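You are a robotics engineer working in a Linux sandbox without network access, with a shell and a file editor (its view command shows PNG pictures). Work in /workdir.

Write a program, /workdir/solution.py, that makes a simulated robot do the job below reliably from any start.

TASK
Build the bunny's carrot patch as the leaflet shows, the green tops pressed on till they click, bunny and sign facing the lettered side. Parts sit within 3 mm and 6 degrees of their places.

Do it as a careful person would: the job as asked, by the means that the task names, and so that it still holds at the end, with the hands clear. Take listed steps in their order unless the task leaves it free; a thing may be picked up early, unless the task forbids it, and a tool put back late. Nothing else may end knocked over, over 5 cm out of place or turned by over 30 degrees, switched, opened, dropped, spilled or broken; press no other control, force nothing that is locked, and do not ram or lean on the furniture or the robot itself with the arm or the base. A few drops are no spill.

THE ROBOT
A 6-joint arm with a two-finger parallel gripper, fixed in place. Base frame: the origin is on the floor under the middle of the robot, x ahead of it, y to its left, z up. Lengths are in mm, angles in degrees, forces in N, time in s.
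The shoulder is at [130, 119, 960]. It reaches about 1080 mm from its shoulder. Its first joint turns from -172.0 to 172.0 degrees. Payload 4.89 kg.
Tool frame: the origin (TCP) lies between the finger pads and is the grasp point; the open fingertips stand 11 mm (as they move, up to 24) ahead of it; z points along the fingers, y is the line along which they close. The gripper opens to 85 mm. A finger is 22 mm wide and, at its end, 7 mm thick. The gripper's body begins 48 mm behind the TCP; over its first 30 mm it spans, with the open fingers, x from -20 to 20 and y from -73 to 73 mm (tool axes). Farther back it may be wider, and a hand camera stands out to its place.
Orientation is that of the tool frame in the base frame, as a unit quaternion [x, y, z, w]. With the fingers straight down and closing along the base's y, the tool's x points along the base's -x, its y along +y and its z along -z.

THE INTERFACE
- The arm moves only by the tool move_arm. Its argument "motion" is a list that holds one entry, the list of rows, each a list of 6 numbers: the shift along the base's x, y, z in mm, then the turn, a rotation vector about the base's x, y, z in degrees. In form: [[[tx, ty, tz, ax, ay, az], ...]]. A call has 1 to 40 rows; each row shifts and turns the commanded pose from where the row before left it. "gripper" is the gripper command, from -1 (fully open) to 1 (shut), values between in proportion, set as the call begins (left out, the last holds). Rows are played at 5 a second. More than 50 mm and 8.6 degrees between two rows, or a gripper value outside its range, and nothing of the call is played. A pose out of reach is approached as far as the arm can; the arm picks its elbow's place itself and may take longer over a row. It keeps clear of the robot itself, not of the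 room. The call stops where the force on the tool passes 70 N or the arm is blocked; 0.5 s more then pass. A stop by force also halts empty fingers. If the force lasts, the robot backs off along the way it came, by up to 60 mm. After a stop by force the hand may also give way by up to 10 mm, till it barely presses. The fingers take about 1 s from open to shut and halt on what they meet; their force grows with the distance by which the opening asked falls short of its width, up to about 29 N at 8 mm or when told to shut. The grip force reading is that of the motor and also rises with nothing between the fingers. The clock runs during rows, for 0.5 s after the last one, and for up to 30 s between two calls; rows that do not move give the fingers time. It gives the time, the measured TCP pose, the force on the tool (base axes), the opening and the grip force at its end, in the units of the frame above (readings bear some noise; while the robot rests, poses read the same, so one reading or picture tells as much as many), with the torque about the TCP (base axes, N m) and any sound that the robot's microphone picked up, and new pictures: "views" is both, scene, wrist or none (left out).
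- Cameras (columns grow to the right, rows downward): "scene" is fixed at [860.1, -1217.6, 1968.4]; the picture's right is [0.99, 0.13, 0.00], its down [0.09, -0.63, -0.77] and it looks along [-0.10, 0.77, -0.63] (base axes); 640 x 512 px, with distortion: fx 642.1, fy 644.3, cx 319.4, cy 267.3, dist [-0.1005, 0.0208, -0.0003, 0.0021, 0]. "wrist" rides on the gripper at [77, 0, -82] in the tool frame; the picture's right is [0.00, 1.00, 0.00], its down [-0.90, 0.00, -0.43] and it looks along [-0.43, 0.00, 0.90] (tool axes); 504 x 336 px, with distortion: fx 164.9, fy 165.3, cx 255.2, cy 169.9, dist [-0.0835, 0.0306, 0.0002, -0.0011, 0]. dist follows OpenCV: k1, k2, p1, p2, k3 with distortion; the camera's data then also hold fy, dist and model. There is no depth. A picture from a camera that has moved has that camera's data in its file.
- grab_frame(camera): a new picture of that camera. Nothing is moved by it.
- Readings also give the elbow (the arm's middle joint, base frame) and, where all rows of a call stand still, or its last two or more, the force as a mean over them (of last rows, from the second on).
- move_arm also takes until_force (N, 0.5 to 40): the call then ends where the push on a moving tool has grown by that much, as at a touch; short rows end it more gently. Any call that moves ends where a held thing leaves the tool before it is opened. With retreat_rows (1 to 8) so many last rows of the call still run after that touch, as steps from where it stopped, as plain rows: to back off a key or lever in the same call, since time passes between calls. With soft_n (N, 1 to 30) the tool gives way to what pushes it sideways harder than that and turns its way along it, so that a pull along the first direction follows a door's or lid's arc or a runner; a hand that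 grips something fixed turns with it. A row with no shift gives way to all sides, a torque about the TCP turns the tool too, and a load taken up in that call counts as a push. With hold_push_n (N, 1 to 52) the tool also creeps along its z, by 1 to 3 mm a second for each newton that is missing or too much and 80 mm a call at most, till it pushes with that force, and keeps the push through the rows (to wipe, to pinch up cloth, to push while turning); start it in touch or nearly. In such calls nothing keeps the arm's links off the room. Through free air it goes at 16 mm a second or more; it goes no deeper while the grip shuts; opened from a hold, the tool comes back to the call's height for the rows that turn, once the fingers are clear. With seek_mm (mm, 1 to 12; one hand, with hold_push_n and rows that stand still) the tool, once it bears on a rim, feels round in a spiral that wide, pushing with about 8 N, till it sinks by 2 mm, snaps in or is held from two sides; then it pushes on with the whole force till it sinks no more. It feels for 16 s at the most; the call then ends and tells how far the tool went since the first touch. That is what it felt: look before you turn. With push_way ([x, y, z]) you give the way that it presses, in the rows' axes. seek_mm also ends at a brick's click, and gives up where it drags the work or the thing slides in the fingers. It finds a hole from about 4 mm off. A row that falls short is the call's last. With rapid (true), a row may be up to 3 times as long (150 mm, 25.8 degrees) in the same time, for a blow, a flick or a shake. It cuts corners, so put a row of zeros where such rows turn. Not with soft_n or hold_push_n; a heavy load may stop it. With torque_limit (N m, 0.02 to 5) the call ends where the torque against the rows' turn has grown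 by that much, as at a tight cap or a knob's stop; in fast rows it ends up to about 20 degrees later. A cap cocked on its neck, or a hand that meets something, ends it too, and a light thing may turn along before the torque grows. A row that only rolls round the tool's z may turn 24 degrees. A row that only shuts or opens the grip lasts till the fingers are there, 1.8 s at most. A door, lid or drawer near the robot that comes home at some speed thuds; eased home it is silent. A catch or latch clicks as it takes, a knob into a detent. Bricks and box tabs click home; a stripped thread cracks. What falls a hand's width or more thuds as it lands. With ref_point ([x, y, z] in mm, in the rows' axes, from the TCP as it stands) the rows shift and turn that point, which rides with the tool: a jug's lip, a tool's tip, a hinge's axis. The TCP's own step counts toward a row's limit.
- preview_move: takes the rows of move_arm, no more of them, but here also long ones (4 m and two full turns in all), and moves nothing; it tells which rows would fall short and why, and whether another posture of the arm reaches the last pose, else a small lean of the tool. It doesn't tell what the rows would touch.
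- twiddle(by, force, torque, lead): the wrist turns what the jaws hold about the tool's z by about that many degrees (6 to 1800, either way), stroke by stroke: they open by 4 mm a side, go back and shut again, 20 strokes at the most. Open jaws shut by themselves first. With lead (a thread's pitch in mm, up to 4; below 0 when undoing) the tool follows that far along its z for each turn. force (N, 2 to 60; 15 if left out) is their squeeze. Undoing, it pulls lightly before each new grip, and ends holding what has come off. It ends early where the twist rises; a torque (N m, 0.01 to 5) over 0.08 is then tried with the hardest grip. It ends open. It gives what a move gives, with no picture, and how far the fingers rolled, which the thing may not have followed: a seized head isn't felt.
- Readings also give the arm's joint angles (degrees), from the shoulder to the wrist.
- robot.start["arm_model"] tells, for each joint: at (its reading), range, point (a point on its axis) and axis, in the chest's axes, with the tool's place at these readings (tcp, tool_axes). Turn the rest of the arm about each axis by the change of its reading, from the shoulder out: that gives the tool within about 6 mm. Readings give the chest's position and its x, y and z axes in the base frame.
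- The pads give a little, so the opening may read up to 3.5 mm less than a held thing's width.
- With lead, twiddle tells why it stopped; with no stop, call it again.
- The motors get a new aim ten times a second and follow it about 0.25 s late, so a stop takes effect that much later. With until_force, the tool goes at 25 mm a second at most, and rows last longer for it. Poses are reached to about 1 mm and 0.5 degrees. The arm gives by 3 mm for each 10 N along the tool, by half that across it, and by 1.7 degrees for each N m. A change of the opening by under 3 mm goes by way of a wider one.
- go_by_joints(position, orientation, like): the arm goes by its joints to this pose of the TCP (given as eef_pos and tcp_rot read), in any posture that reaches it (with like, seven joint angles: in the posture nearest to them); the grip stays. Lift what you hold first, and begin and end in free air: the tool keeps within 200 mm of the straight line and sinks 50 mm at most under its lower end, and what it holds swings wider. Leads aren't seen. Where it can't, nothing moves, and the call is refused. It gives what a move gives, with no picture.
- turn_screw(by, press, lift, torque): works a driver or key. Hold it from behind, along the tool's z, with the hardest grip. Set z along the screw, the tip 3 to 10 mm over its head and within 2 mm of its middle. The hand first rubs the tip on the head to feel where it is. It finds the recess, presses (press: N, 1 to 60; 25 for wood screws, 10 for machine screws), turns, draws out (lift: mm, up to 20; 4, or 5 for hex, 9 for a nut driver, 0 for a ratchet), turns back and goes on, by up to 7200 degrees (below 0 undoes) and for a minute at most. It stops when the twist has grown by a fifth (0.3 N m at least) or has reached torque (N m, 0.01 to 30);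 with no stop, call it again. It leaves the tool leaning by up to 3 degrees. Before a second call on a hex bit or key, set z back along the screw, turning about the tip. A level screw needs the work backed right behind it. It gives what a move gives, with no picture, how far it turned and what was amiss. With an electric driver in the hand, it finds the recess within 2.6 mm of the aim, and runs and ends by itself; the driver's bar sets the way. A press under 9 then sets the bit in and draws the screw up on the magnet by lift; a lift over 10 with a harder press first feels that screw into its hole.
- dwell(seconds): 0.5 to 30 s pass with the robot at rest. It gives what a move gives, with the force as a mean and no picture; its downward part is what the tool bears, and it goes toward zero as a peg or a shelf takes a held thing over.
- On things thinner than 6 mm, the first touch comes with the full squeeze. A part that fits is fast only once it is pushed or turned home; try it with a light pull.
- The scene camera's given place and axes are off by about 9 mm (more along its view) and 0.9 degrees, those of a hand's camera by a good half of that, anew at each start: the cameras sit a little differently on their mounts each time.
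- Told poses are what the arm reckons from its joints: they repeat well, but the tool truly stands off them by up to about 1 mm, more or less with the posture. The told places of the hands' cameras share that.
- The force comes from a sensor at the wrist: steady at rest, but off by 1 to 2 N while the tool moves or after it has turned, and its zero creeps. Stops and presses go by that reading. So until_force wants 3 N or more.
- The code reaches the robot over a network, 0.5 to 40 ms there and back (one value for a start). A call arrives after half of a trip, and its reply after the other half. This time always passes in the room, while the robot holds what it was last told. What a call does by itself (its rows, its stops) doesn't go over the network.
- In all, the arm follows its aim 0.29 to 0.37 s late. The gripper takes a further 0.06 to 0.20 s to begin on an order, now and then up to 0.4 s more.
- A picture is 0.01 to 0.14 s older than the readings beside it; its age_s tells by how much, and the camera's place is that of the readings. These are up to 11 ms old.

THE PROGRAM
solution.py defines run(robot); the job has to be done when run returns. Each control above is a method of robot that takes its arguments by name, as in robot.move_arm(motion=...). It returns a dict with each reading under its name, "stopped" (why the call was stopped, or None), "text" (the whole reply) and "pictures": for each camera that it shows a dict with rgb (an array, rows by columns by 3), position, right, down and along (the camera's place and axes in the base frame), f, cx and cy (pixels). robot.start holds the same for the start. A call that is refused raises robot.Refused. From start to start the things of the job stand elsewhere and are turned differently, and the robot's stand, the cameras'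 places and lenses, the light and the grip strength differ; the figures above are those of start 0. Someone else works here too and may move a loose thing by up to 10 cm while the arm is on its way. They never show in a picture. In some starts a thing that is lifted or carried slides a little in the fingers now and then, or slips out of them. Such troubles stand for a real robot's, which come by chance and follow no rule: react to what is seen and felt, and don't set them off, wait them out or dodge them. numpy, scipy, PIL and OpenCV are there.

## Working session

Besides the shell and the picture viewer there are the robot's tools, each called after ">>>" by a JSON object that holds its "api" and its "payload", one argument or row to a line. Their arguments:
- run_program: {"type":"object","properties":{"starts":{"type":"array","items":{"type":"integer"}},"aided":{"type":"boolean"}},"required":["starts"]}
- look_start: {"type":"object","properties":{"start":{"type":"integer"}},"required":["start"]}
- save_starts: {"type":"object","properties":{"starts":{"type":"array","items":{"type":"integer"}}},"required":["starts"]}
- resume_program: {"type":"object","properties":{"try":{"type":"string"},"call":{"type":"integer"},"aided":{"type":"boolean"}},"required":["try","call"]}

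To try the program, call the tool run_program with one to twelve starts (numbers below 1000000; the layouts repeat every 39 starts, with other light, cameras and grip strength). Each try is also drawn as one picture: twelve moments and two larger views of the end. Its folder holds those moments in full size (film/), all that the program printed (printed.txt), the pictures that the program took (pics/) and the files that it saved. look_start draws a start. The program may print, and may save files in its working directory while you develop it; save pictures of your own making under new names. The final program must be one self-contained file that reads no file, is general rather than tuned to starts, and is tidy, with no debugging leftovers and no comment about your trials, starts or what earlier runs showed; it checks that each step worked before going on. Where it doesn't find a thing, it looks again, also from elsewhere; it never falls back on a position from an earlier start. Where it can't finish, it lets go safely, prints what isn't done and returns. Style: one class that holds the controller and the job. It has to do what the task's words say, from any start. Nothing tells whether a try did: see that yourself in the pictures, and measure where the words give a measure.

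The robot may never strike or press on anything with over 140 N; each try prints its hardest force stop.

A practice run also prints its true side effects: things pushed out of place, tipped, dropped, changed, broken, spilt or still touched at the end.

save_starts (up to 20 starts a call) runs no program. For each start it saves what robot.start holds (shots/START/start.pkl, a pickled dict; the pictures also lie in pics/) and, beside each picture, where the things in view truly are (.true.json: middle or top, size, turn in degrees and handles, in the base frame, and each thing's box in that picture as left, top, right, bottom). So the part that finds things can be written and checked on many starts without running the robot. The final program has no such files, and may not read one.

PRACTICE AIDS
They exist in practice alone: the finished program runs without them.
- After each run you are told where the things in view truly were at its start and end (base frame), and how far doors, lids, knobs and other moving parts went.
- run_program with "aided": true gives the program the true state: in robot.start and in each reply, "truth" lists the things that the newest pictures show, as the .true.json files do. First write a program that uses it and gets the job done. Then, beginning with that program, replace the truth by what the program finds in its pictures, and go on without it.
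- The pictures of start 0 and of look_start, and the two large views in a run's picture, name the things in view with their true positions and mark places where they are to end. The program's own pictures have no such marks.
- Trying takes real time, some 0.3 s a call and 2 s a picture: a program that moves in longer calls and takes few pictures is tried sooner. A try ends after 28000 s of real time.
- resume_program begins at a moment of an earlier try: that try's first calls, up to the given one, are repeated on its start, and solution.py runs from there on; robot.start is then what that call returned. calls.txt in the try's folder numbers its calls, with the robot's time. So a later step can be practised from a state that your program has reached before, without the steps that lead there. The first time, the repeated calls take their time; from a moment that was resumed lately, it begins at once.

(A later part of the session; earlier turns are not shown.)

```bash
cd /workdir; python3 - <<'E'
import re,numpy as np
prev=np.zeros(3)
for i,l in enumerate(open('runs/005_start5/printed.txt')):
    m=re.match(r'go \[(.*?)\] \[(.*?)\] (.*)',l)
    if not m: continue
    a=np.array(m[1].split(),float); b=np.array(m[2].split(','),float)
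    d=b-a
    if np.linalg.norm(d-prev)>3 or not m[3].startswith('None'): print(i,l.strip())
    prev=d
E
head -20 runs/005_start5/calls.txt | cut -c1-250
```

```text
30 go [ 306.8 -437.7  800. ] [307.8, -438.5, 832.2] stopped in row 5: the force on the tool passed its limit at 70 N (the readings are from after the stop); the commanded pose is now the measured one [-5.5, 0.9, 5.6] 85.1
45 go [ 692. -677.  940.] [675.4, -654.3, 972.1] None [0.2, -0.3, -0.1] 85.1
51 go [ 692. -677.  940.] [666.2, -654.0, 972.0] None [-3.1, 0.1, 0.5] 85.1
57 go [ 692. -677.  940.] [662.0, -641.8, 971.3] None [-4.9, 0.4, 1.3] 85.1
60 go [ 735.7 -666.1  940. ] [665.1, -639.6, 970.6] None [-5.3, 0.1, 1.2] 85.1
63 go [ 710.6 -751.7  940. ] [660.5, -649.0, 970.8] None [-4.7, 0.5, 1.2] 85.1
70 go [ 740.5 -664.9  940. ] [679.5, -564.7, 969.5] None [-5.1, 0.1, 1.4] 85.1
132 go [404. -46. 940.] [327.3, 48.7, 969.5] None [-5.3, 0.7, 1.4] 85.1
137 go [306.9 -70.5 790. ] [229.8, 25.1, 947.9] None [-1.2, 0.1, 0.6] 85.1
140 go [500.1 -20.5 940. ] [405.5, 69.9, 1098.3] None [-5.6, 0.6, 1.5] 85.1
1 1.2 s move_arm
2 4.4 s move_arm
3 5.6 s move_arm
4 7.0 s move_arm
5 8.6 s move_arm
6 9.9 s move_arm
7 11.5 s move_arm
8 13.1 s move_arm
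9 16.5 s move_arm
10 17.7 s move_arm
11 19.1 s move_arm
12 20.6 s move_arm
13 22.0 s move_arm
14 23.6 s move_arm
15 25.2 s move_arm
16 28.6 s move_arm
17 29.8 s move_arm
18 31.2 s move_arm
19 32.7 s move_arm
20 34.1 s move_arm
```

```bash
cd /workdir; cat > tmp/truth.py <<'E'
import json,pickle,numpy as np
def truth(s):
    t=json.load(open(f'/workdir/shots/{s}/pics/000_scene.true.json'))['things']+json.load(open(f'/workdir/shots/{s}/pics/000_wrist.true.json'))['things']
    seen={}
    for x in t: seen.setdefault((x['name'],tuple(x['centre'])),x)
    return list(seen.values())
def start(s): return pickle.load(open(f'/workdir/shots/{s}/start.pkl','rb'))
E
python3 - <<'E'
import sys; sys.path.insert(0,'tmp')
from truth import *
for s in range(39):
    d=start(s); m=d['arm_model']; T=truth(s)
    o=np.array(m['point'][0][:2])
    r=lambda n:[int(np.linalg.norm(np.array(x['centre'][:2])-o)) for x in T if n in x['name']]
    loose=[x for x in T if x['name'] in('wooden carrot','wooden bunny')]
    gap=[int(min(np.linalg.norm(np.subtract(a['centre'],b['centre'])[:2]) for b in loose if b is not a)) for a in loose]
    sg=[x['yaw'] for x in T if 'sign' in x['name']]
    print(s,o,d['chest position'][2],'car',r('wooden carrot'),'bun',r('bunny'),'sign',r('sign'),sg,'tops',r('top'),'bed',r('bed'),'f',min(r('fence')),max(r('fence')),'gap',min(gap))
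print(m['range'])
E
```

```text
0 [60.  0.] 959.9 car [679, 845, 934] bun [863] sign [776] [-45.0] tops [664, 711, 760] bed [562] f 489 612 gap 150
1 [60.  0.] 960.1 car [587, 645, 970] bun [983] sign [887] [-90.0] tops [791, 844, 898] bed [713] f 377 519 gap 70
2 [60.  0.] 960.0 car [588, 943, 957] bun [750] sign [779] [-90.0] tops [680, 732, 786] bed [580] f 351 500 gap 215
3 [60.  0.] 960.1 car [562, 900, 604] bun [792] sign [844] [-92.0] tops [745, 797, 851] bed [659] f 417 561 gap 58
4 [60.  0.] 960.0 car [903, 925, 875] bun [568] sign [813] [-90.0] tops [709, 760, 811] bed [561] f 394 545 gap 114
5 [60.  0.] 960.0 car [880, 466, 647] bun [926] sign [714] [-85.0] tops [635, 691, 750] bed [569] f 278 416 gap 91
6 [60.  0.] 960.0 car [947, 984, 597] bun [822] sign [784] [-117.0] tops [643, 657, 676] bed [597] f 530 669 gap 75
7 [60.  0.] 959.9 car [860, 719, 950] bun [704] sign [849] [-90.0] tops [741, 789, 839] bed [644] f 438 589 gap 133
8 [60.  0.] 960.1 car [537, 814, 706] bun [805] sign [866] [-88.0] tops [759, 808, 859] bed [669] f 448 588 gap 179
9 [60.  0.] 959.8 car [940, 912, 620] bun [920] sign [786] [-90.0] tops [697, 752, 808] bed [548] f 380 500 gap 65
10 [60.  0.] 960.1 car [830, 807, 768] bun [1024] sign [885] [-90.0] tops [780, 830, 881] bed [634] f 491 586 gap 55
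11 [60.  0.] 959.8 car [452, 901, 699] bun [779] sign [764] [-93.0] tops [668, 721, 776] bed [598] f 329 480 gap 227
12 [60.  0.] 960.1 car [450, 865, 622] bun [881] sign [745] [-87.0] tops [656, 712, 768] bed [572] f 384 534 gap 172
13 [60.  0.] 960.0 car [929, 708, 657] bun [969] sign [774] [-93.0] tops [664, 712, 762] bed [526] f 409 559 gap 139
14 [60.  0.] 960.1 car [700, 847, 763] bun [988] sign [886] [-92.0] tops [794, 847, 902] bed [627] f 414 519 gap 122
15 [60.  0.] 960.2 car [664, 523, 633] bun [867] sign [722] [-79.0] tops [635, 692, 749] bed [453] f 335 479 gap 110
16 [60.  0.] 960.0 car [620, 510, 798] bun [739] sign [789] [-104.0] tops [666, 706, 750] bed [592] f 388 537 gap 90
17 [60.  0.] 959.9 car [651, 942, 940] bun [730] sign [827] [-90.0] tops [741, 797, 854] bed [538] f 397 534 gap 199
18 [60.  0.] 960.1 car [599, 781, 888] bun [484] sign [716] [-91.0] tops [614, 666, 719] bed [540] f 332 465 gap 215
19 [60.  0.] 959.8 car [835, 793, 879] bun [443] sign [698] [-86.0] tops [618, 677, 735] bed [564] f 276 417 gap 115
20 [60.  0.] 960.0 car [859, 669, 826] bun [592] sign [779] [-90.0] tops [670, 719, 769] bed [563] f 481 630 gap 93
21 [60.  0.] 959.9 car [661, 1022, 916] bun [768] sign [855] [-90.0] tops [739, 783, 830] bed [605] f 552 693 gap 105
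22 [60.  0.] 960.3 car [723, 932, 940] bun [688] sign [840] [-94.0] tops [733, 782, 832] bed [554] f 336 476 gap 173
23 [60.  0.] 959.8 car [965, 807, 706] bun [1031] sign [887] [-90.0] tops [791, 844, 898] bed [646] f 500 625 gap 69
24 [60.  0.] 960.0 car [1022, 797, 709] bun [650] sign [856] [-90.0] tops [765, 819, 875] bed [530] f 394 521 gap 87
25 [60.  0.] 960.0 car [675, 514, 913] bun [1008] sign [822] [-91.0] tops [731, 785, 841] bed [629] f 312 462 gap 167
26 [60.  0.] 960.0 car [792, 481, 813] bun [952] sign [727] [-90.0] tops [631, 685, 740] bed [533] f 318 465 gap 149
27 [60.  0.] 960.0 car [468, 961, 750] bun [620] sign [825] [-89.0] tops [712, 757, 806] bed [637] f 477 626 gap 170
28 [60.  0.] 959.9 car [696, 554, 839] bun [888] sign [747] [-90.0] tops [653, 708, 763] bed [494] f 384 533 gap 198
29 [60.  0.] 960.0 car [829, 424, 479] bun [674] sign [743] [-90.0] tops [639, 690, 743] bed [551] f 416 564 gap 62
30 [60.  0.] 960.1 car [767, 835, 536] bun [881] sign [709] [-90.0] tops [572, 598, 629] bed [575] f 556 704 gap 128
31 [60.  0.] 959.9 car [558, 642, 970] bun [620] sign [820] [-94.0] tops [699, 741, 785] bed [545] f 506 656 gap 68
32 [60.  0.] 960.1 car [631, 959, 860] bun [564] sign [747] [-90.0] tops [653, 708, 763] bed [518] f 316 465 gap 122
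33 [60.  0.] 960.2 car [752, 922, 988] bun [676] sign [810] [-89.0] tops [710, 761, 815] bed [586] f 441 576 gap 68
34 [60.  0.] 959.9 car [1014, 750, 656] bun [816] sign [813] [-90.0] tops [709, 760, 811] bed [584] f 410 560 gap 70
35 [60.  0.] 960.0 car [427, 637, 698] bun [857] sign [849] [-108.0] tops [718, 752, 790] bed [619] f 421 530 gap 209
36 [60.  0.] 960.0 car [1017, 789, 717] bun [928] sign [905] [-91.0] tops [797, 845, 895] bed [671] f 501 645 gap 235
37 [60.  0.] 960.0 car [710, 764, 818] bun [951] sign [824] [-90.0] tops [740, 796, 854] bed [594] f 357 487 gap 69
38 [60.  0.] 959.9 car [805, 756, 641] bun [1038] sign [887] [-90.0] tops [791, 844, 898] bed [587] f 497 638 gap 123
[[-170.0, 170.0], [-95.0, 112.0], [0.0, 0.0], [2.0, 164.0], [-66.0, 273.0], [-170.0, 170.0], [-175.0, 175.0]]
```

```bash
cd /workdir; python3 - <<'E'
import pickle,cv2,numpy as np
ims=[]
for s in range(0,39,2):
    im=cv2.rotate(cv2.imread(f'shots/{s}/pics/000_wrist.png'),cv2.ROTATE_180); cv2.putText(im,str(s),(5,25),0,0.9,(0,255,255),2); ims.append(im)
cv2.imwrite('tmp/a.png',np.vstack([np.hstack(ims[i:i+4]) for i in range(0,20,4)]))
E
```

```text
(no output)
```

View /workdir/tmp/a.png

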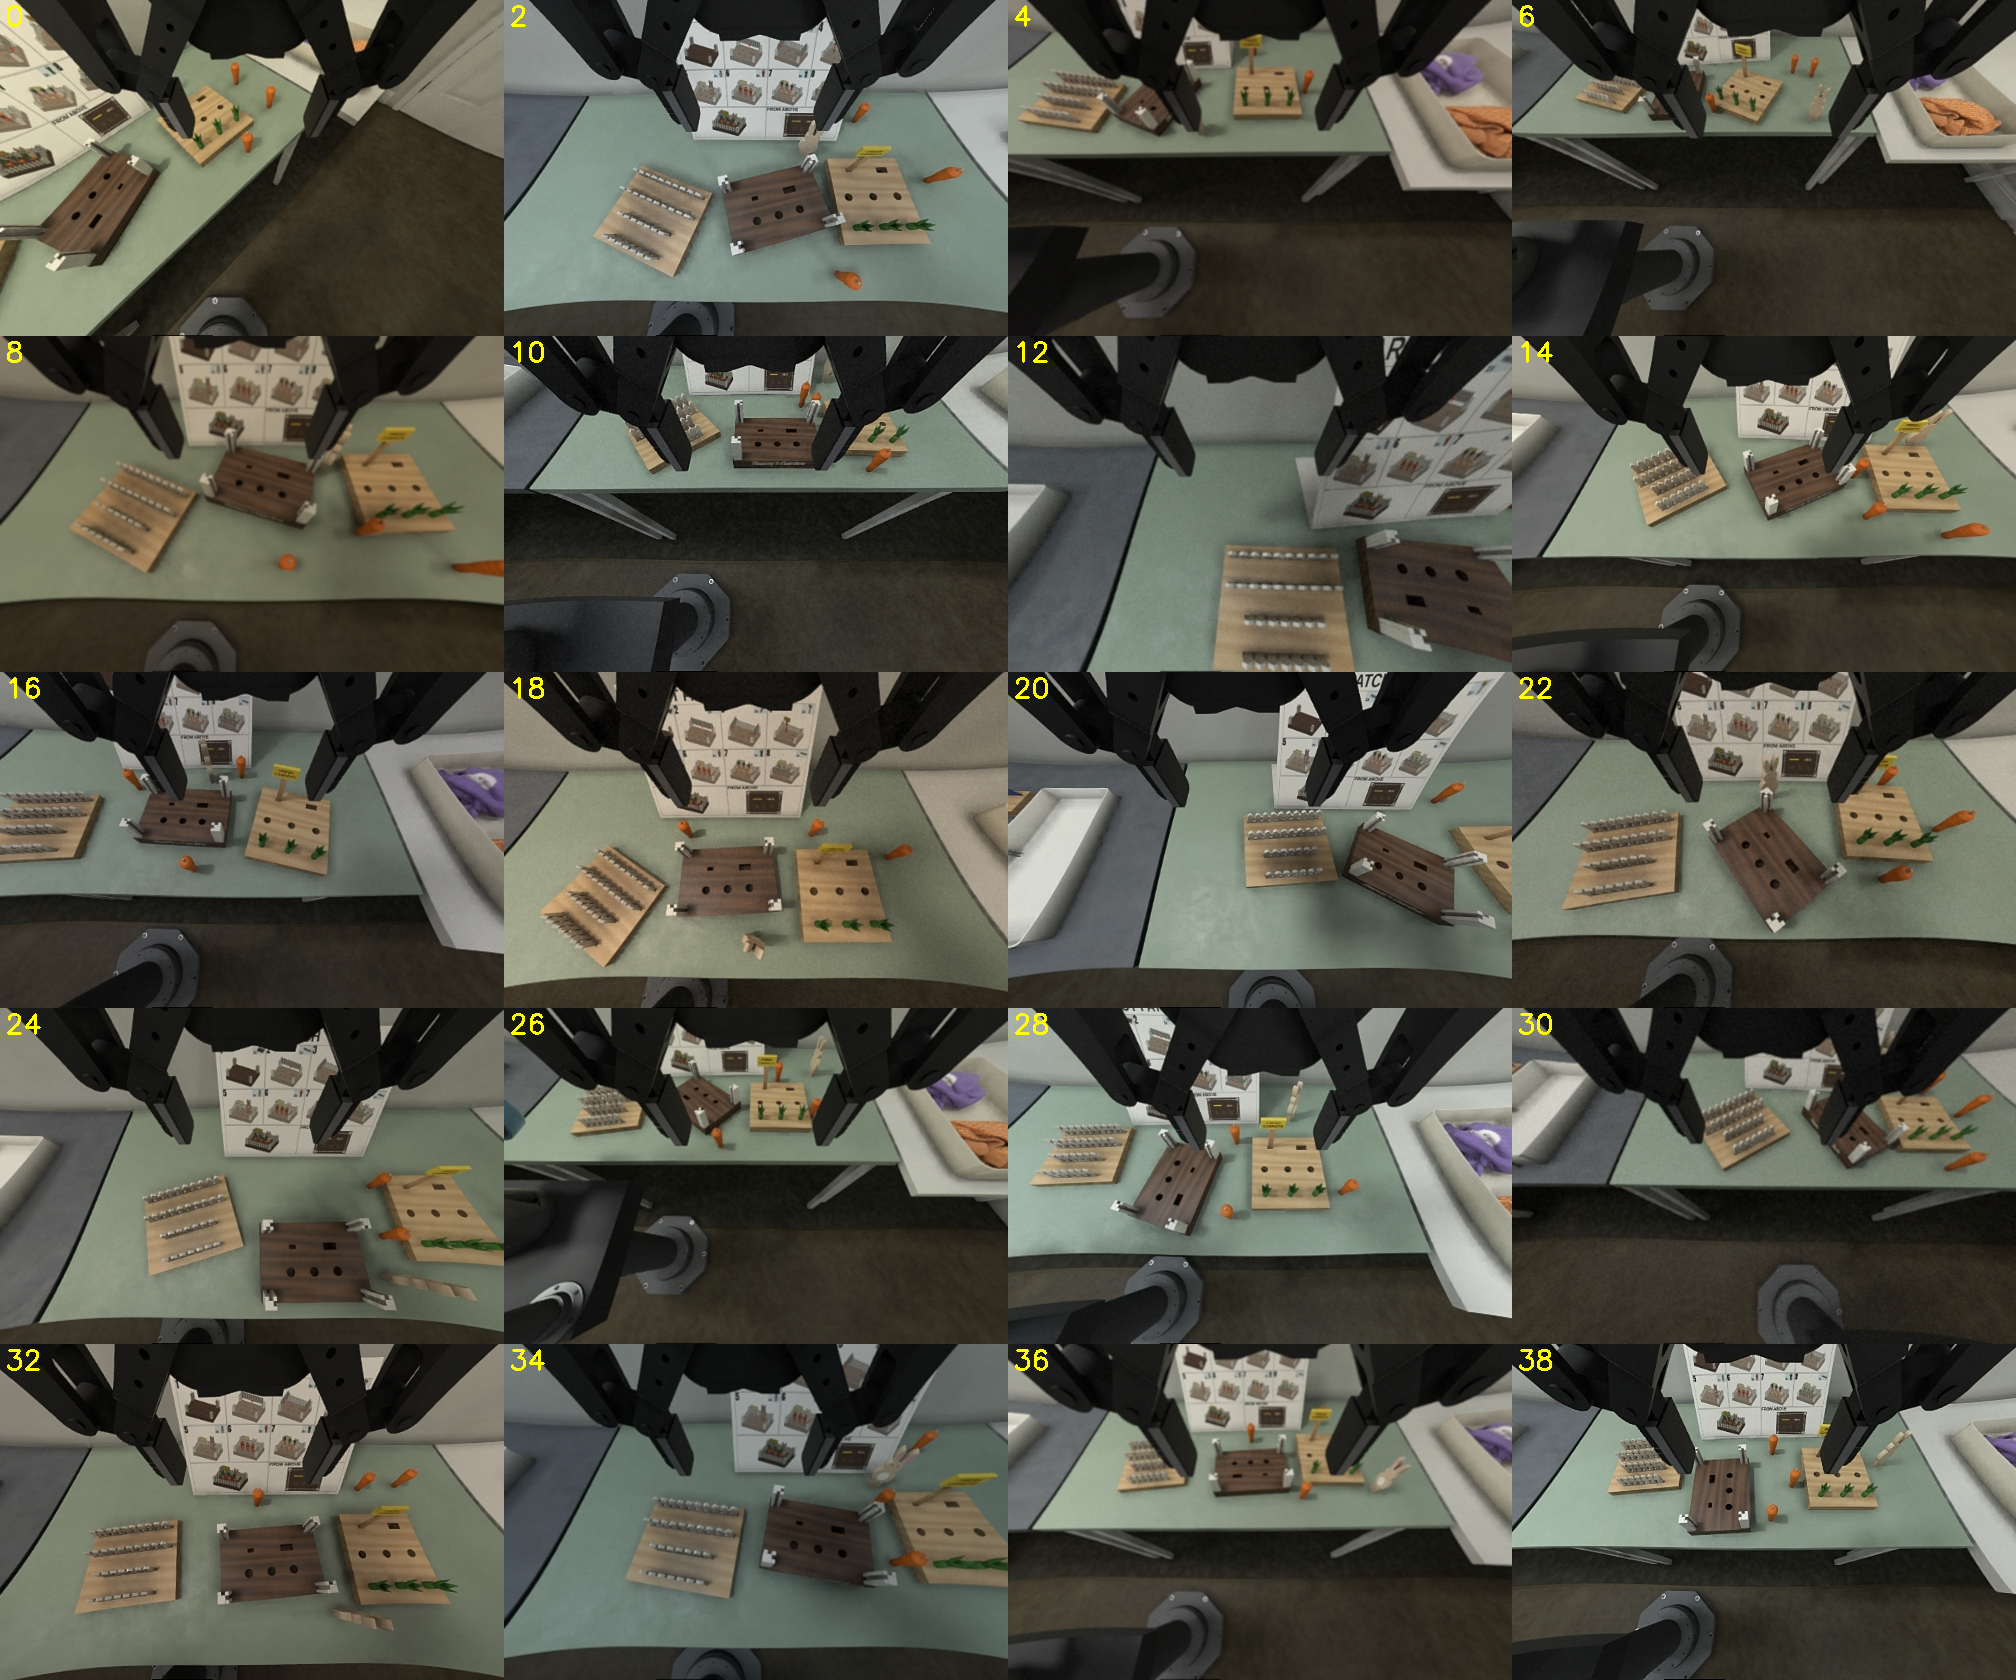

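```bash
cd /workdir; python3 - <<'E'
import pickle,cv2,numpy as np
S=pickle.load(open('runs/005_start5/shots.pkl','rb'))
ims=[cv2.rotate(s['pictures']['wrist']['rgb'][...,::-1],cv2.ROTATE_180) for s in S]
for i,im in enumerate(ims): cv2.putText(im,str(i),(5,25),0,0.9,(0,255,255),2)
print(len(ims))
a=[ims[i] for i in (1,2,4,5,10,12,13,14,17,18,19,20,21,22,23,24,25,26,27,28)]
cv2.imwrite('tmp/a.png',np.vstack([np.hstack(a[i:i+4]) for i in range(0,20,4)]))
E
```

```text
57
```

View /workdir/tmp/a.png

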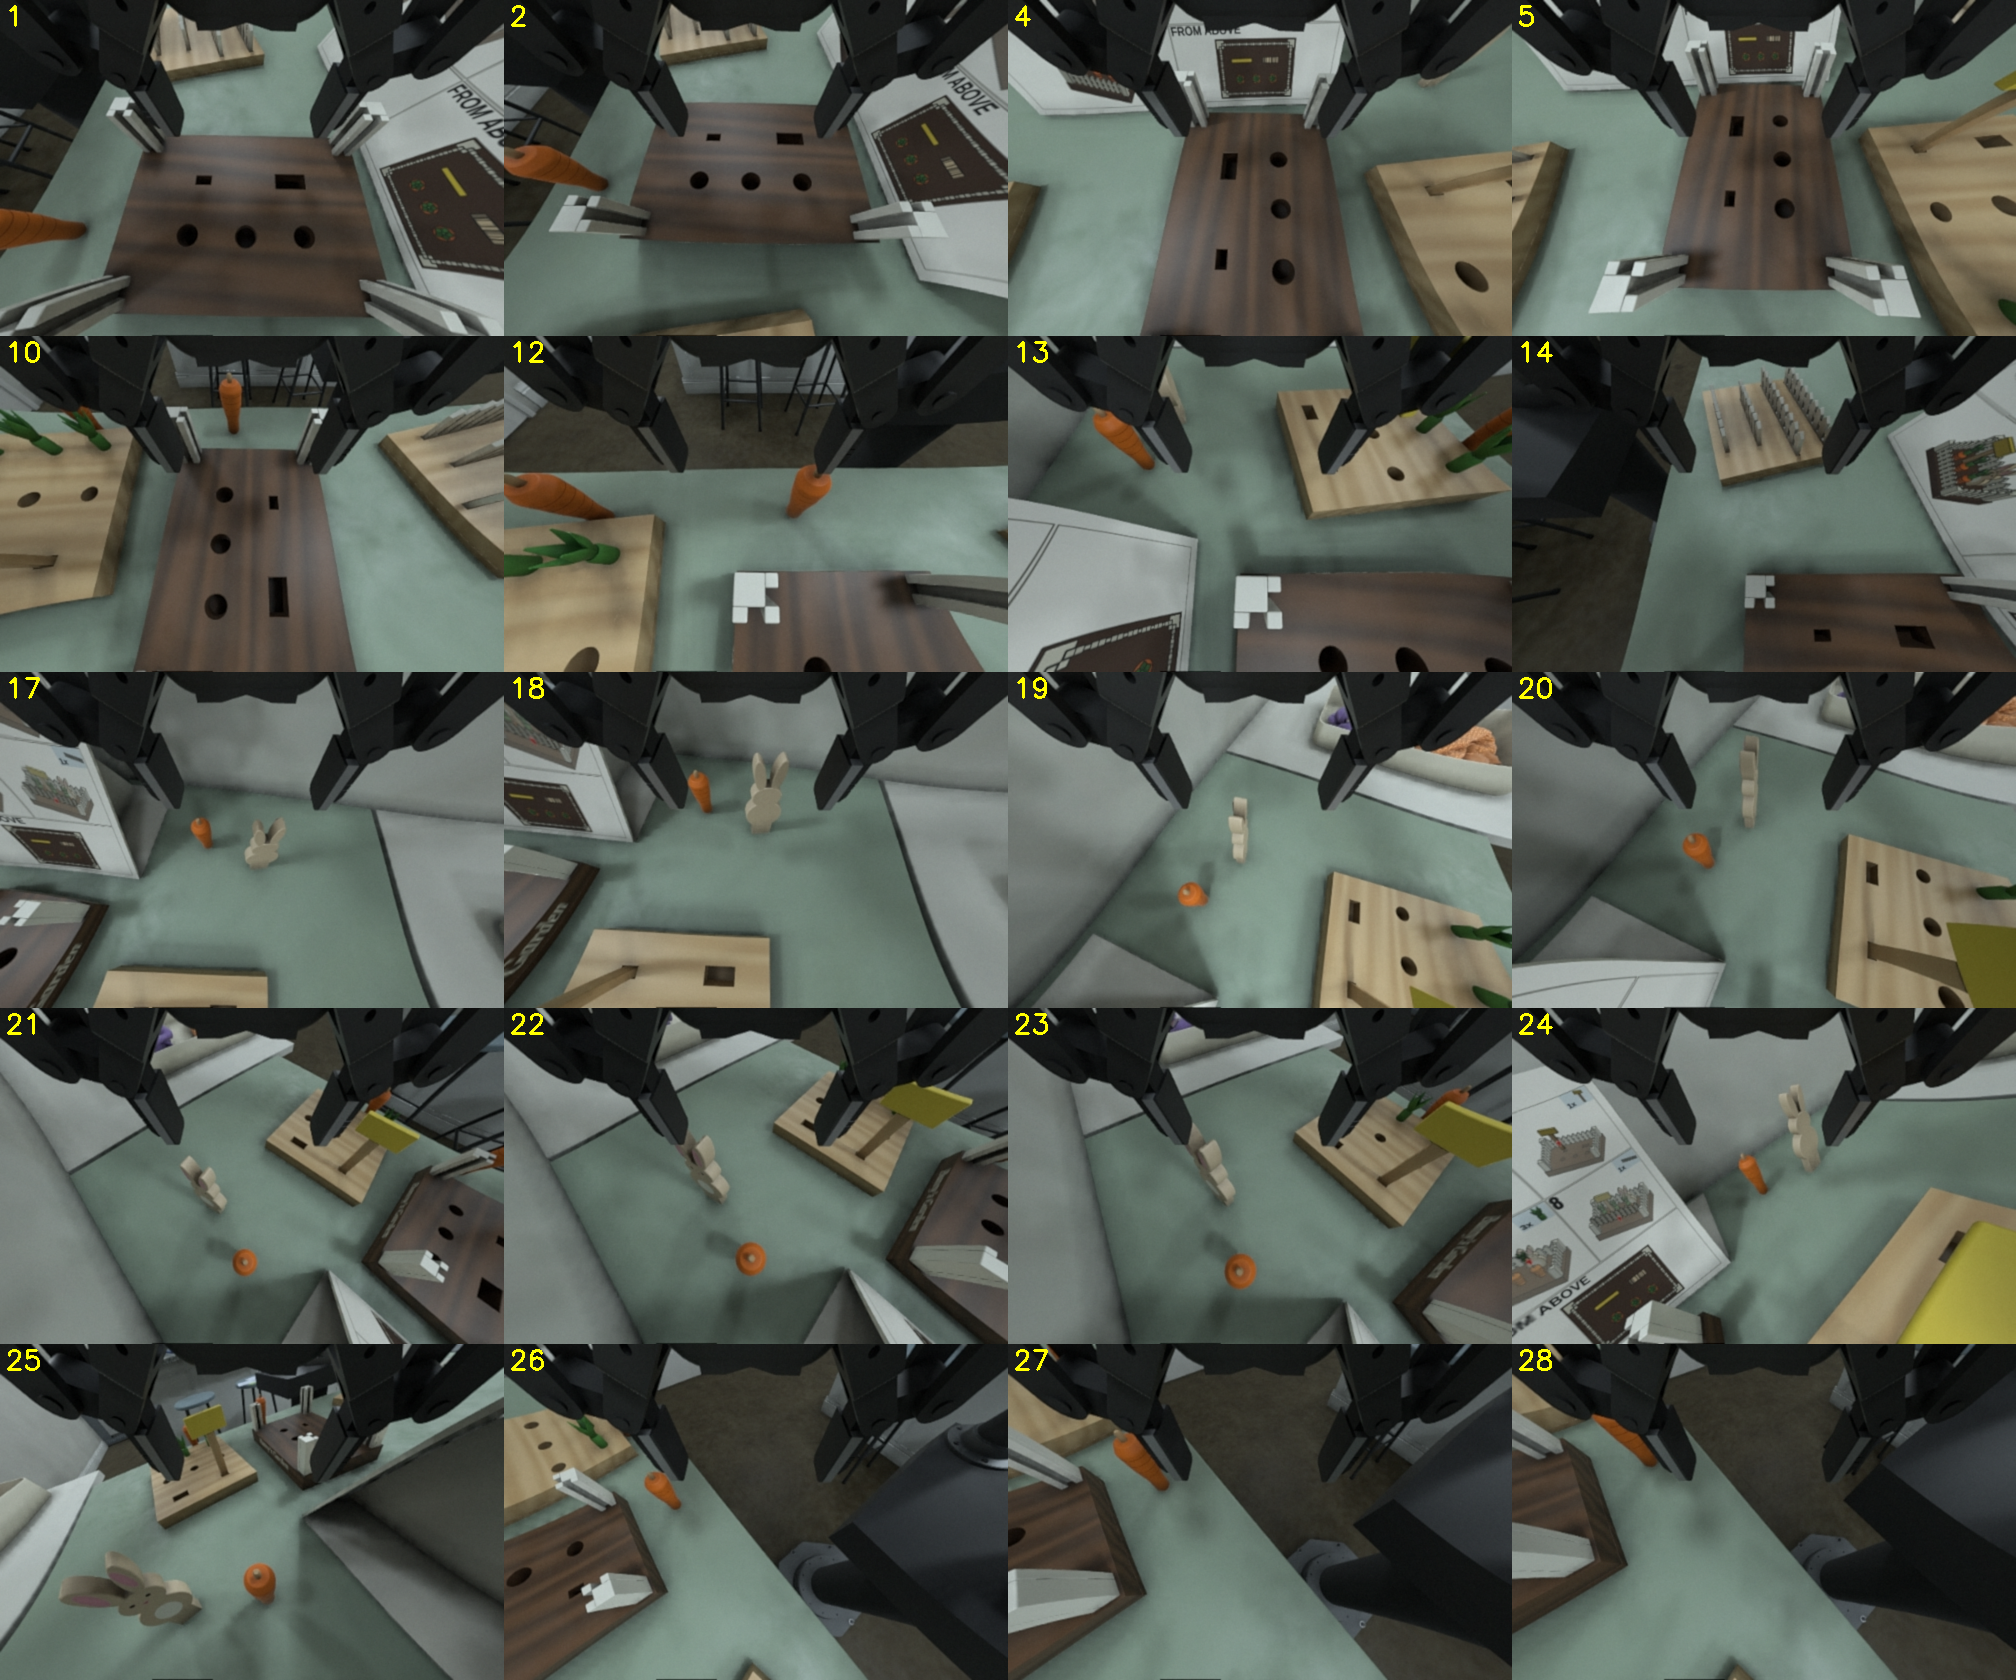

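```bash
cd /workdir; cat > tmp/cam.py <<'E'
import numpy as np, cv2, pickle
from scipy.spatial.transform import Rotation as Rot
class Cam:
    def __init__(s,p,c=np.zeros(6)):
        s.p=p; s.rgb=p['rgb']
        R=np.array([p['right'],p['down'],p['along']]).T
        u,_,vt=np.linalg.svd(R); s.R0=u@vt; s.t0=np.array(p['position'],float)
        s.K=np.array([[p['f'],0,p['cx']],[0,p['fy'],p['cy']],[0,0,1]]); s.d=np.array(p['dist'],float)
        s.set(c)
    def set(s,c):
        s.t=s.t0+s.R0@c[:3]; s.R=s.R0@Rot.from_rotvec(np.radians(c[3:6])).as_matrix()
    def proj(s,P):
        q=(np.asarray(P,float)-s.t)@s.R
        z=np.maximum(q[...,2],1e-3)
        x=q[...,0]/z; y=q[...,1]/z; r=x*x+y*y
        k1,k2,p1,p2,k3=s.d; g=1+r*(k1+r*(k2+r*k3))
        u=x*g+2*p1*x*y+p2*(r+2*x*x); v=y*g+p1*(r+2*y*y)+2*p2*x*y
        return np.stack([s.K[0,0]*u+s.K[0,2],s.K[1,1]*v+s.K[1,2]],-1)
    def ray0(s,uv):
        n=cv2.undistortPointsIter(np.asarray(uv,float).reshape(-1,1,2),s.K,s.d,None,None,(3,50,1e-8)).reshape(-1,2)
        n=np.c_[n,np.ones(len(n))]; return n/np.linalg.norm(n,axis=1)[:,None]
    def ortho(s,o,ex,ey,w,h,res):
        a,b=np.meshgrid(np.arange(-w/2,w/2,res)+res/2,np.arange(h/2,-h/2,-res)-res/2)
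        uv=s.proj(np.array(o)+a[...,None]*np.array(ex)+b[...,None]*np.array(ey)).astype(np.float32)
        return cv2.remap(s.rgb[...,::-1].copy(),uv[...,0],uv[...,1],cv2.INTER_CUBIC)
def load(run): return [s['pictures']['wrist'] for s in pickle.load(open(f'/workdir/runs/{run}/shots.pkl','rb'))]
def sift_cal(P):
    from scipy.optimize import least_squares
    C=[Cam(p) for p in P]; sift=cv2.SIFT_create(contrastThreshold=0.015); F=[]
    G=np.array([cv2.cvtColor(c.rgb,cv2.COLOR_RGB2GRAY) for c in C]); m=(np.percentile(G,80,axis=0)>70).astype(np.uint8); m=cv2.erode(m,np.ones((11,11)))
    for c,g in zip(C,G):
        k,d=sift.detectAndCompute(g,m); F.append((c.ray0([x.pt for x in k]-np.array([.25,.25])),d))
    M=[]; bf=cv2.BFMatcher()
    for i in range(len(C)):
        for j in range(i):
            if not 20<np.linalg.norm(C[i].t-C[j].t)<250: continue
            mm=[(a.queryIdx,a.trainIdx) for a,b in bf.knnMatch(F[i][1],F[j][1],2) if a.distance<0.7*b.distance]
            if len(mm)>5: mm=np.array(mm); M.append((i,j,F[i][0][mm[:,0]],F[j][0][mm[:,1]]))
    def res(c):
        for x in C: x.set(c)
        out=[]
        for i,j,a,b in M:
            a=a@C[i].R.T; b=b@C[j].R.T; t=C[j].t-C[i].t; t/=np.linalg.norm(t)
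            e=np.cross(a,b)@t
            out.append(165*e/np.sqrt(np.sum(np.cross(a,t)**2,1)+np.sum(np.cross(b,t)**2,1)))
        return np.concatenate(out+[c/np.array([50,50,50,5,5,5])])
    c=np.zeros(6)
    for f in (3,1,.4): c=least_squares(res,c,loss='cauchy',f_scale=f).x
    r=res(c); print(len(r),np.median(abs(r)),c.round(2)); return c
E
python3 - <<'E'
import sys; sys.path.insert(0,'tmp')
from cam import *
for r in ('004_start2','005_start5'):
    P=load(r); sift_cal(P); sift_cal(P[:len(P)//2]); sift_cal(P[len(P)//2:])
E
```

```text
9677 0.2012757500139858 [ 2.96 -1.14 -3.25  0.29  0.35  0.31]
6841 0.16439914073335352 [165.21   1.19  -3.52   0.27   0.36   0.31]
923 1.1599911857180762 [ 2.91 -1.36 -3.67  0.27  0.35  0.42]
9879 5.151883502911414 [-0.26  4.48  9.17  0.09 -0.37 -0.42]
4419 5.898058162623943 [-0.33  4.55  8.93  0.05 -0.38 -0.34]
2086 1.304896951987068 [-0.21 10.06 -1.72  0.16 -0.39 -0.49]
```

```bash
cd /workdir; cat > tmp/t1.py <<'E'
import sys; sys.path.insert(0,'tmp')
from cam import *
from scipy.optimize import minimize
P=load('005_start5')[:12]
C=[Cam(p) for p in P]
a=np.radians(-2); ex=[np.cos(a),np.sin(a),0]; ey=[-np.sin(a),np.cos(a),0]
def cost(x):
    O=[]
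    for c in C:
        c.set(x[:6]); g=c.ortho([487,-377,x[6]],ex,ey,140,90,1.0).astype(np.float32).mean(2)
        g=np.log(g+5); g=cv2.GaussianBlur(g,(0,0),S)-cv2.GaussianBlur(g,(0,0),8); O.append(g)
    O=np.array(O); return np.mean(np.abs(O-np.median(O,0)))*100
x=np.r_[-0.26,4.48,9.17,0.09,-0.37,-0.42,772]
for S in (2,0.7):
    r=minimize(cost,x,method='Powell',options=dict(xtol=1e-2,ftol=1e-5)); x=r.x; print(x.round(2),r.fun)
O=[]
for c in C: c.set(x[:6]); O.append(c.ortho([487,-377,x[6]],ex,ey,240,170,0.2))
cv2.imwrite('tmp/a.png',np.clip(np.median(O,0)*1.8,0,255))
E
python3 tmp/t1.py
```

```text
[-2.3000e-01  5.4500e+00  7.5300e+00  9.0000e-02 -3.7000e-01 -3.7000e-01
  7.7177e+02] 2.8732593
[-2.6000e-01  5.3900e+00  7.4200e+00  9.0000e-02 -3.7000e-01 -3.7000e-01
  7.7177e+02] 3.8473923[ WARN:0@31.083] global loadsave.cpp:1063 imwrite_ Unsupported depth image for selected encoder is fallbacked to CV_8U.
```

View /workdir/tmp/a.png

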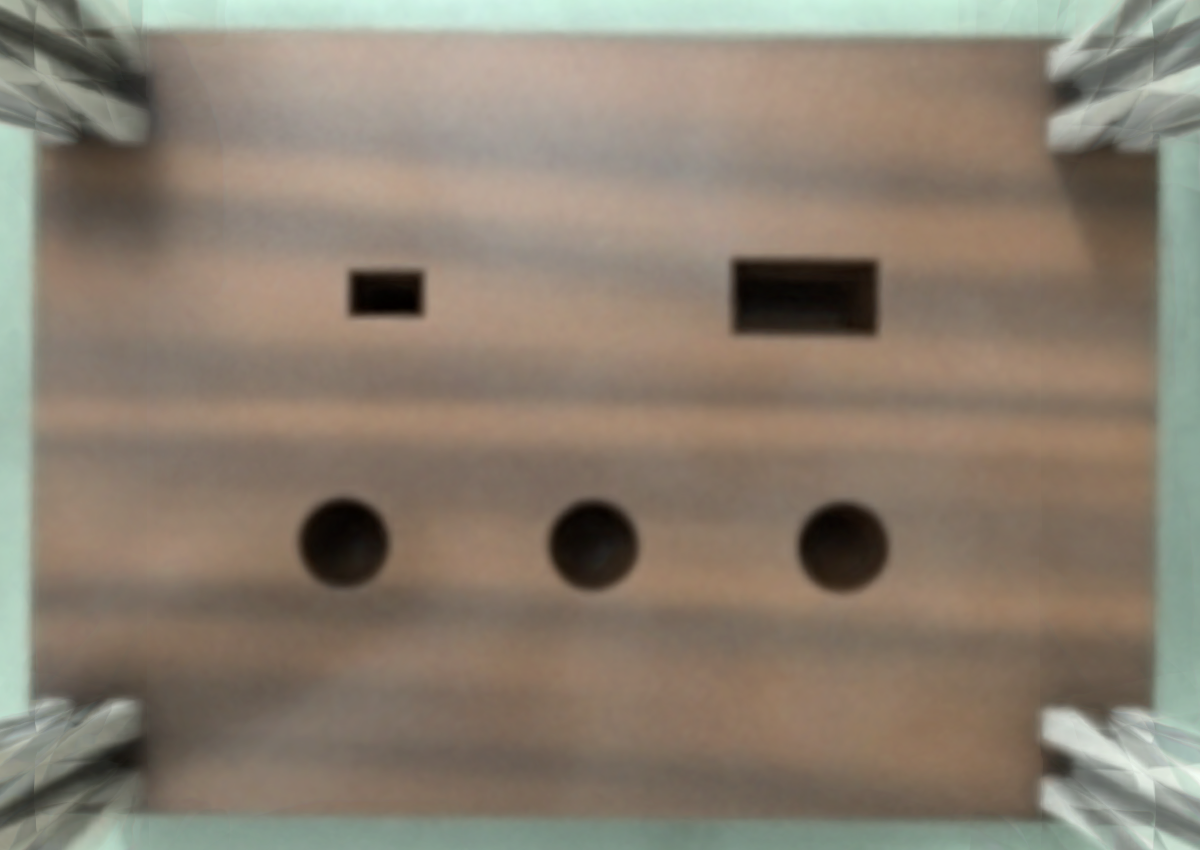

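```bash
cd /workdir; cat > tmp/t2.py <<'E'
import sys; sys.path.insert(0,'tmp')
from cam import *
P=load('005_start5')
x=np.r_[-0.26,5.39,7.42,0.09,-0.37,-0.37]
C=[Cam(p,x) for p in P]
a=np.radians(-2.45); ex=np.array([np.cos(a),np.sin(a),0]); ey=np.array([-np.sin(a),np.cos(a),0])
o=np.array([486.1,-377,0])
def grid(im,res,w,h,step=5,x0=0,y0=0):
    im=im.copy()
    for v in np.arange(np.ceil((x0-w/2)/step)*step,x0+w/2,step):
        u=int((v-x0+w/2)/res); im[:,u]=im[:,u]*0.6+np.array([0,0,100]); cv2.putText(im,f'{v:.0f}',(u+2,12),0,0.4,(0,255,255))
    for v in np.arange(np.ceil((y0-h/2)/step)*step+0.0,y0+h/2,step):
        u=min(int((y0+h/2-v)/res),len(im)-1); im[u]=im[u]*0.6+np.array([0,0,100]); cv2.putText(im,f'{v:.0f}',(2,u-2),0,0.4,(0,255,255))
    return im
if __name__=='__main__':
  O=[]
  for i,(px,py) in ((12,(-101,-67)),(13,(101,-67)),(14,(-101,67)),(5,(-101,-67)),(5,(-101,67)),(2,(101,-67))):
    O.append(grid(C[i].ortho(o+px*ex+py*ey+[0,0,826],ex,ey,40,40,0.08),0.08,40,40,5,px,py))
  cv2.imwrite('tmp/a.png',np.vstack([np.hstack(O[:3]),np.hstack(O[3:])]))
E
python3 tmp/t2.py
```

```text
(no output)
```

View /workdir/tmp/a.png

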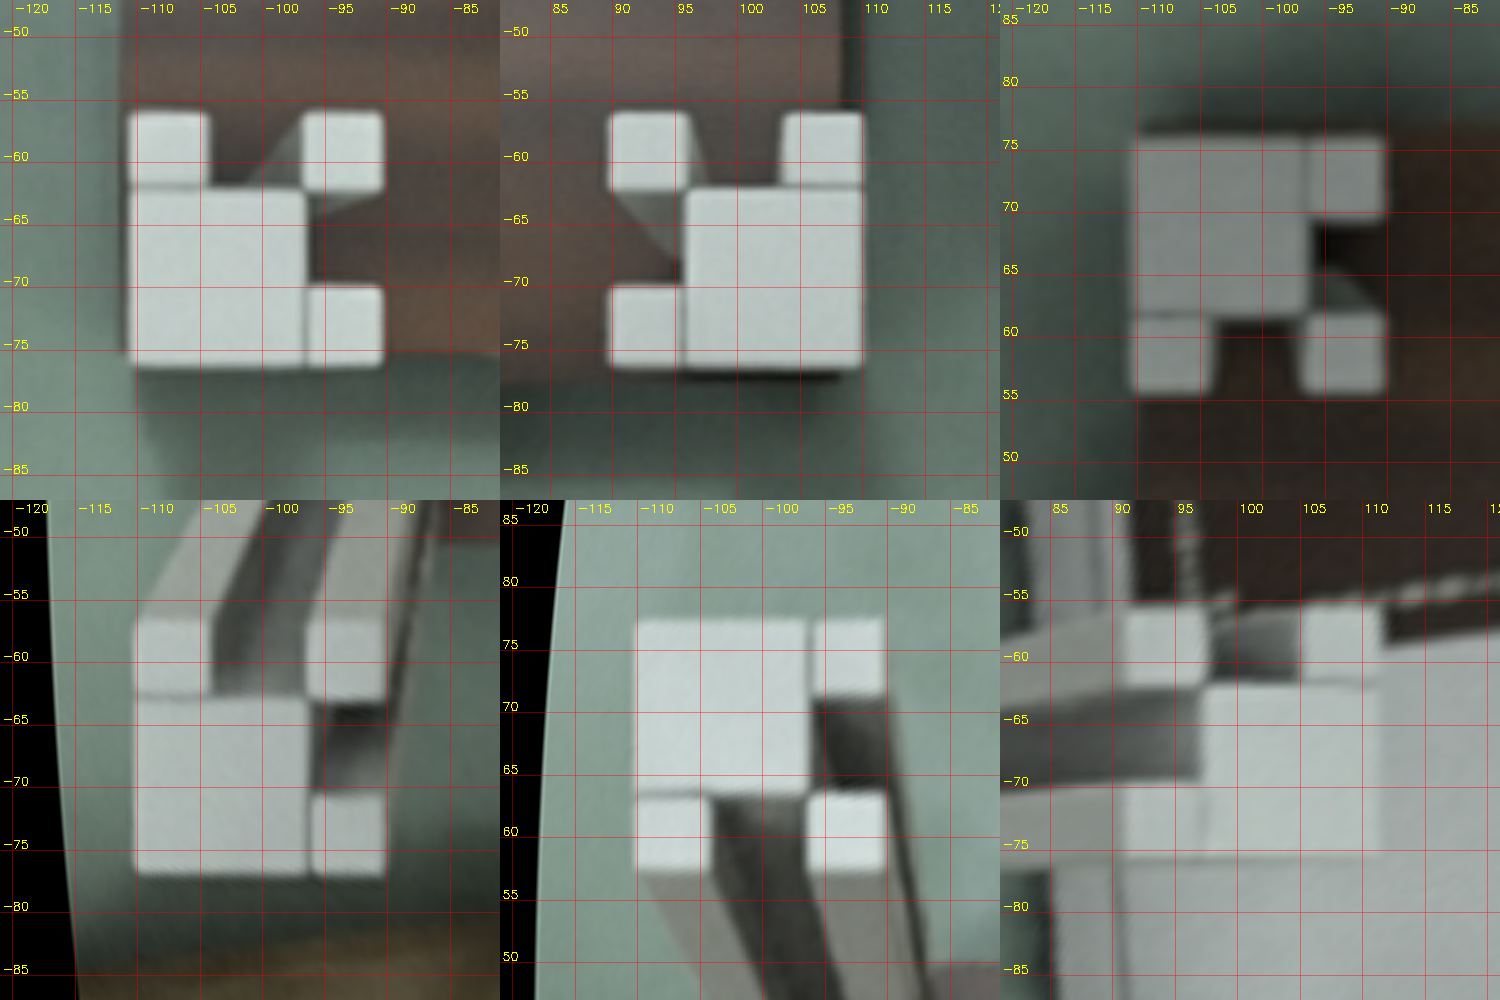

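```bash
cd /workdir
cat > tmp/base.py <<'E'
import numpy as np, pickle, cv2
from scipy.spatial.transform import Rotation as Rot
class B:
    def __init__(s, robot):
        s.r=robot; s.last=robot.start; s.shots=[]; s.yaw=0
    @property
    def p(s): return np.array(s.last['eef_pos'],float)
    @property
    def R(s): return Rot.from_quat(s.last['tcp_rot'])
    def go(s,p,R=None,views=None,step=45,tag='',**kw):
        R=s.R if R is None else R
        d=np.array(p,float)-s.p; rv=(R*s.R.inv()).as_rotvec(degrees=True)
        n=int(max(1,np.ceil(np.linalg.norm(d)/step),np.ceil(np.linalg.norm(rv)/8)))
        rows=[[*map(float,d/n),*map(float,rv/n)]]*n
        while rows:
            k=dict(kw)
            if views and len(rows)<=38: k['views']=views
            s.last=s.r.move_arm(motion=[rows[:38]+[[0]*6]*2],**k); rows=rows[38:]
            if s.last['stopped']: break
        print('go',tag,np.round(p,1),s.last['eef_pos'],s.last['stopped'],s.last['wrist_force'],s.last['wrist_torque'],s.last['width'])
        if views: s.keep(s.last,tag)
        return s.last
    def keep(s,o,tag=''):
        s.shots.append({**o,'tag':tag}); print('shot',len(s.shots)-1,tag)
        pickle.dump(s.shots,open('shots.pkl','wb'))
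    def grip(s,w,views=None,tag=''):
        s.last=s.r.move_arm(motion=[[[0]*6]*6],gripper=1-2*w/85,**({'views':views} if views else {}))
        print('grip',w,s.last['width'],s.last['grip_force'],s.last['wrist_force'],s.last['eef_pos'])
        if views: s.keep(s.last,tag)
    def over(s,p,yaw,safe=950,pitch=0,views='wrist',tag='',**kw):
        if np.linalg.norm(s.p[:2]-np.array(p[:2]))>3 or abs(yaw-s.yaw)>1 or pitch:
            if s.p[2]<safe-3: s.go([s.p[0],s.p[1],safe])
            if abs(yaw-s.yaw)>150: s.go(s.p,down((yaw+s.yaw)/2))
            s.go([p[0],p[1],max(p[2],safe)],down(yaw,pitch))
        s.yaw=yaw
        s.go(p,down(yaw,pitch),views=views,tag=tag,**kw)
def down(yaw,pitch=0):
    return Rot.from_euler('z',yaw,degrees=True)*Rot.from_euler('y',-pitch,degrees=True)*Rot.from_quat([0,1,0,0])
def off(c,yaw,d,z): return [c[0]+d*np.cos(np.radians(yaw)),c[1]+d*np.sin(np.radians(yaw)),z]
E
python3 -c "
import sys; sys.path.insert(0,'tmp')
from truth import *
for x in truth(18): print(x['name'],x['centre'],x['yaw'])"
```

```text
garden bed [505.0, -306.0, 783.0] -87.0
short picket fence [392.0, 25.0, 772.0] -119.0
short picket fence [435.0, 1.0, 772.0] -119.0
long picket fence [479.0, -24.0, 772.0] -119.0
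long picket fence [523.0, -48.0, 772.0] -119.0
wooden carrot [628.0, -191.0, 781.0] -61.0
wooden carrot [634.0, -530.0, 781.0] -161.0
wooden carrot [563.0, -733.0, 781.0] 148.0
wooden bunny [376.0, -367.0, 805.0] 67.0
carrot sign [546.0, -526.0, 811.0] -91.0
carrot top [406.0, -508.0, 787.0] -91.0
carrot top [405.0, -570.0, 787.0] -91.0
carrot top [404.0, -632.0, 787.0] -91.0
leaflet [785.0, -295.0, 873.0] -90.0
parts holder [475.0, -570.0, 756.0] -91.0
```

```bash
cd /workdir; cat tmp/base.py > solution.py; cat >> solution.py <<'E'
def run(robot):
    b=B(robot)
    bed=[505,-306]
    for yaw in (93,3,-87,-177):
        b.over(off(bed,yaw,20,900),yaw,tag='bed',views='both')
    b.over([470,-306,930],3,pitch=20,tag='bed')
    b.go([470,-306,950],down(3))
    # fences
    f=[392,25]
    b.over(off(f,-29,-20,815),-29,tag='short side')
    b.over(off(f,-29,25,815),-29,tag='short side')
    f=[523,-48]
    b.over(off(f,-209,-20,815),-180,tag='long side')
    b.over(off(f,-119,0,850),-119,tag='long hover',gripper=0.3)
    b.over(off(f,-119,0,795),-119,tag='long pre',until_force=10)
    b.grip(0,'both','long held')
    b.go(off(f,-119,0,880),views='both',tag='long up')
    b.go(off(f,-119,0,800)); b.go(off(f,-119,0,792),until_force=6,step=3); b.grip(30)
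    f=[392,25]
    b.over(off(f,-119,0,795),-119,tag='short pre')
    b.grip(0,'wrist','short held')
    b.go(off(f,-119,0,880),views='both',tag='short up')
    b.go(off(f,-119,0,800)); b.go(off(f,-119,0,792),until_force=6,step=3); b.grip(30)
    b.go(off(f,-119,0,950),gripper=-1)
    # bunny, front faces -23
    f=[376,-367]
    b.over(off(f,157,-20,890),157-360,tag='bunny front')
    b.over(off(f,157,0,845),157-360,tag='bunny front')
    b.over(off(f,157,25,845),157-360,tag='bunny front')
    b.over(off(f,-23,0,845),-23,tag='bunny back')
    b.over(off(f,67,0,900),67,tag='bunny edge',gripper=0)
    b.over(off(f,67,0,840),67,tag='bunny pre',until_force=10)
    b.grip(0,'both','bunny held')
    b.go(off(f,67,0,880),views='both',tag='bunny up')
    b.go(off(f,67,0,845)); b.go(off(f,67,0,836),until_force=4,step=2); b.grip(42,'wrist','bunny down')
    b.go(off(f,67,0,950)); b.grip(85)
    # sign
    f=[546,-526]
    b.over(off(f,-1,-15,900),-1,tag='sign front')
    b.over(off(f,-1,0,870),-1,tag='sign front')
    b.over(off(f,-91,0,910),-91,tag='sign edge',gripper=0)
    b.over(off(f,-91,0,872),-91,tag='sign pre',until_force=10)
    b.grip(0,'wrist','sign held')
    b.go(off(f,-91,0,930),views='both',tag='sign up')
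    b.go(off(f,-91,0,880)); b.go(off(f,-91,0,868),until_force=6,step=2); b.grip(42)
    b.go(off(f,-91,0,950))
    # top
    f=[405,-570]
    b.over(off(f,-1,0,840),-1,tag='top hover')
    b.over(off(f,-1,77,815),-1,tag='top above')
    b.over(off(f,-1,0,792),-1,tag='top pre',until_force=10)
    b.grip(0,'wrist','top held')
    b.go(off(f,-1,0,830),views='both',tag='top up',step=10)
    b.go(off(f,-1,0,803)); b.go(off(f,-1,0,788),until_force=6,step=2); b.grip(42,'wrist','top down')
    b.go(off(f,-1,0,950)); b.grip(60)
    # carrot
    f=[563,-733]
    b.over(off(f,-50,0,860),-50,tag='carrot hover')
    b.over(off(f,-50,0,812),-50,tag='carrot pre',until_force=10)
    b.grip(0,'wrist','carrot held')
    b.go(off(f,-50,0,860),views='both',tag='carrot up',step=10)
    b.go(b.p,down(-50,40),views='both',tag='carrot tilt')
    b.go(b.p,down(-50))
    b.go(off(f,-50,0,817)); b.go(off(f,-50,0,808),until_force=4,step=2); b.grip(60,'wrist','carrot down')
    b.go(off(f,-50,0,900),views='wrist')
    b.go([480,-400,960],down(-40,90),views='both',tag='side')
    b.grip(85,'both');b.grip(0,'both')
    b.go([480,-400,960],down(-40,90)*Rot.from_euler('z',90,degrees=True),views='both',tag='side')
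    b.grip(85,'both')
    print(robot.preview_move(motion=[[[600,-300,0,0,0,0]]]))
    o=robot.move_arm(motion=[[[-20,0,30,0,0,0]]*30]); print(o['text'],o['stopped'])
E
```

```text
(no output)
```

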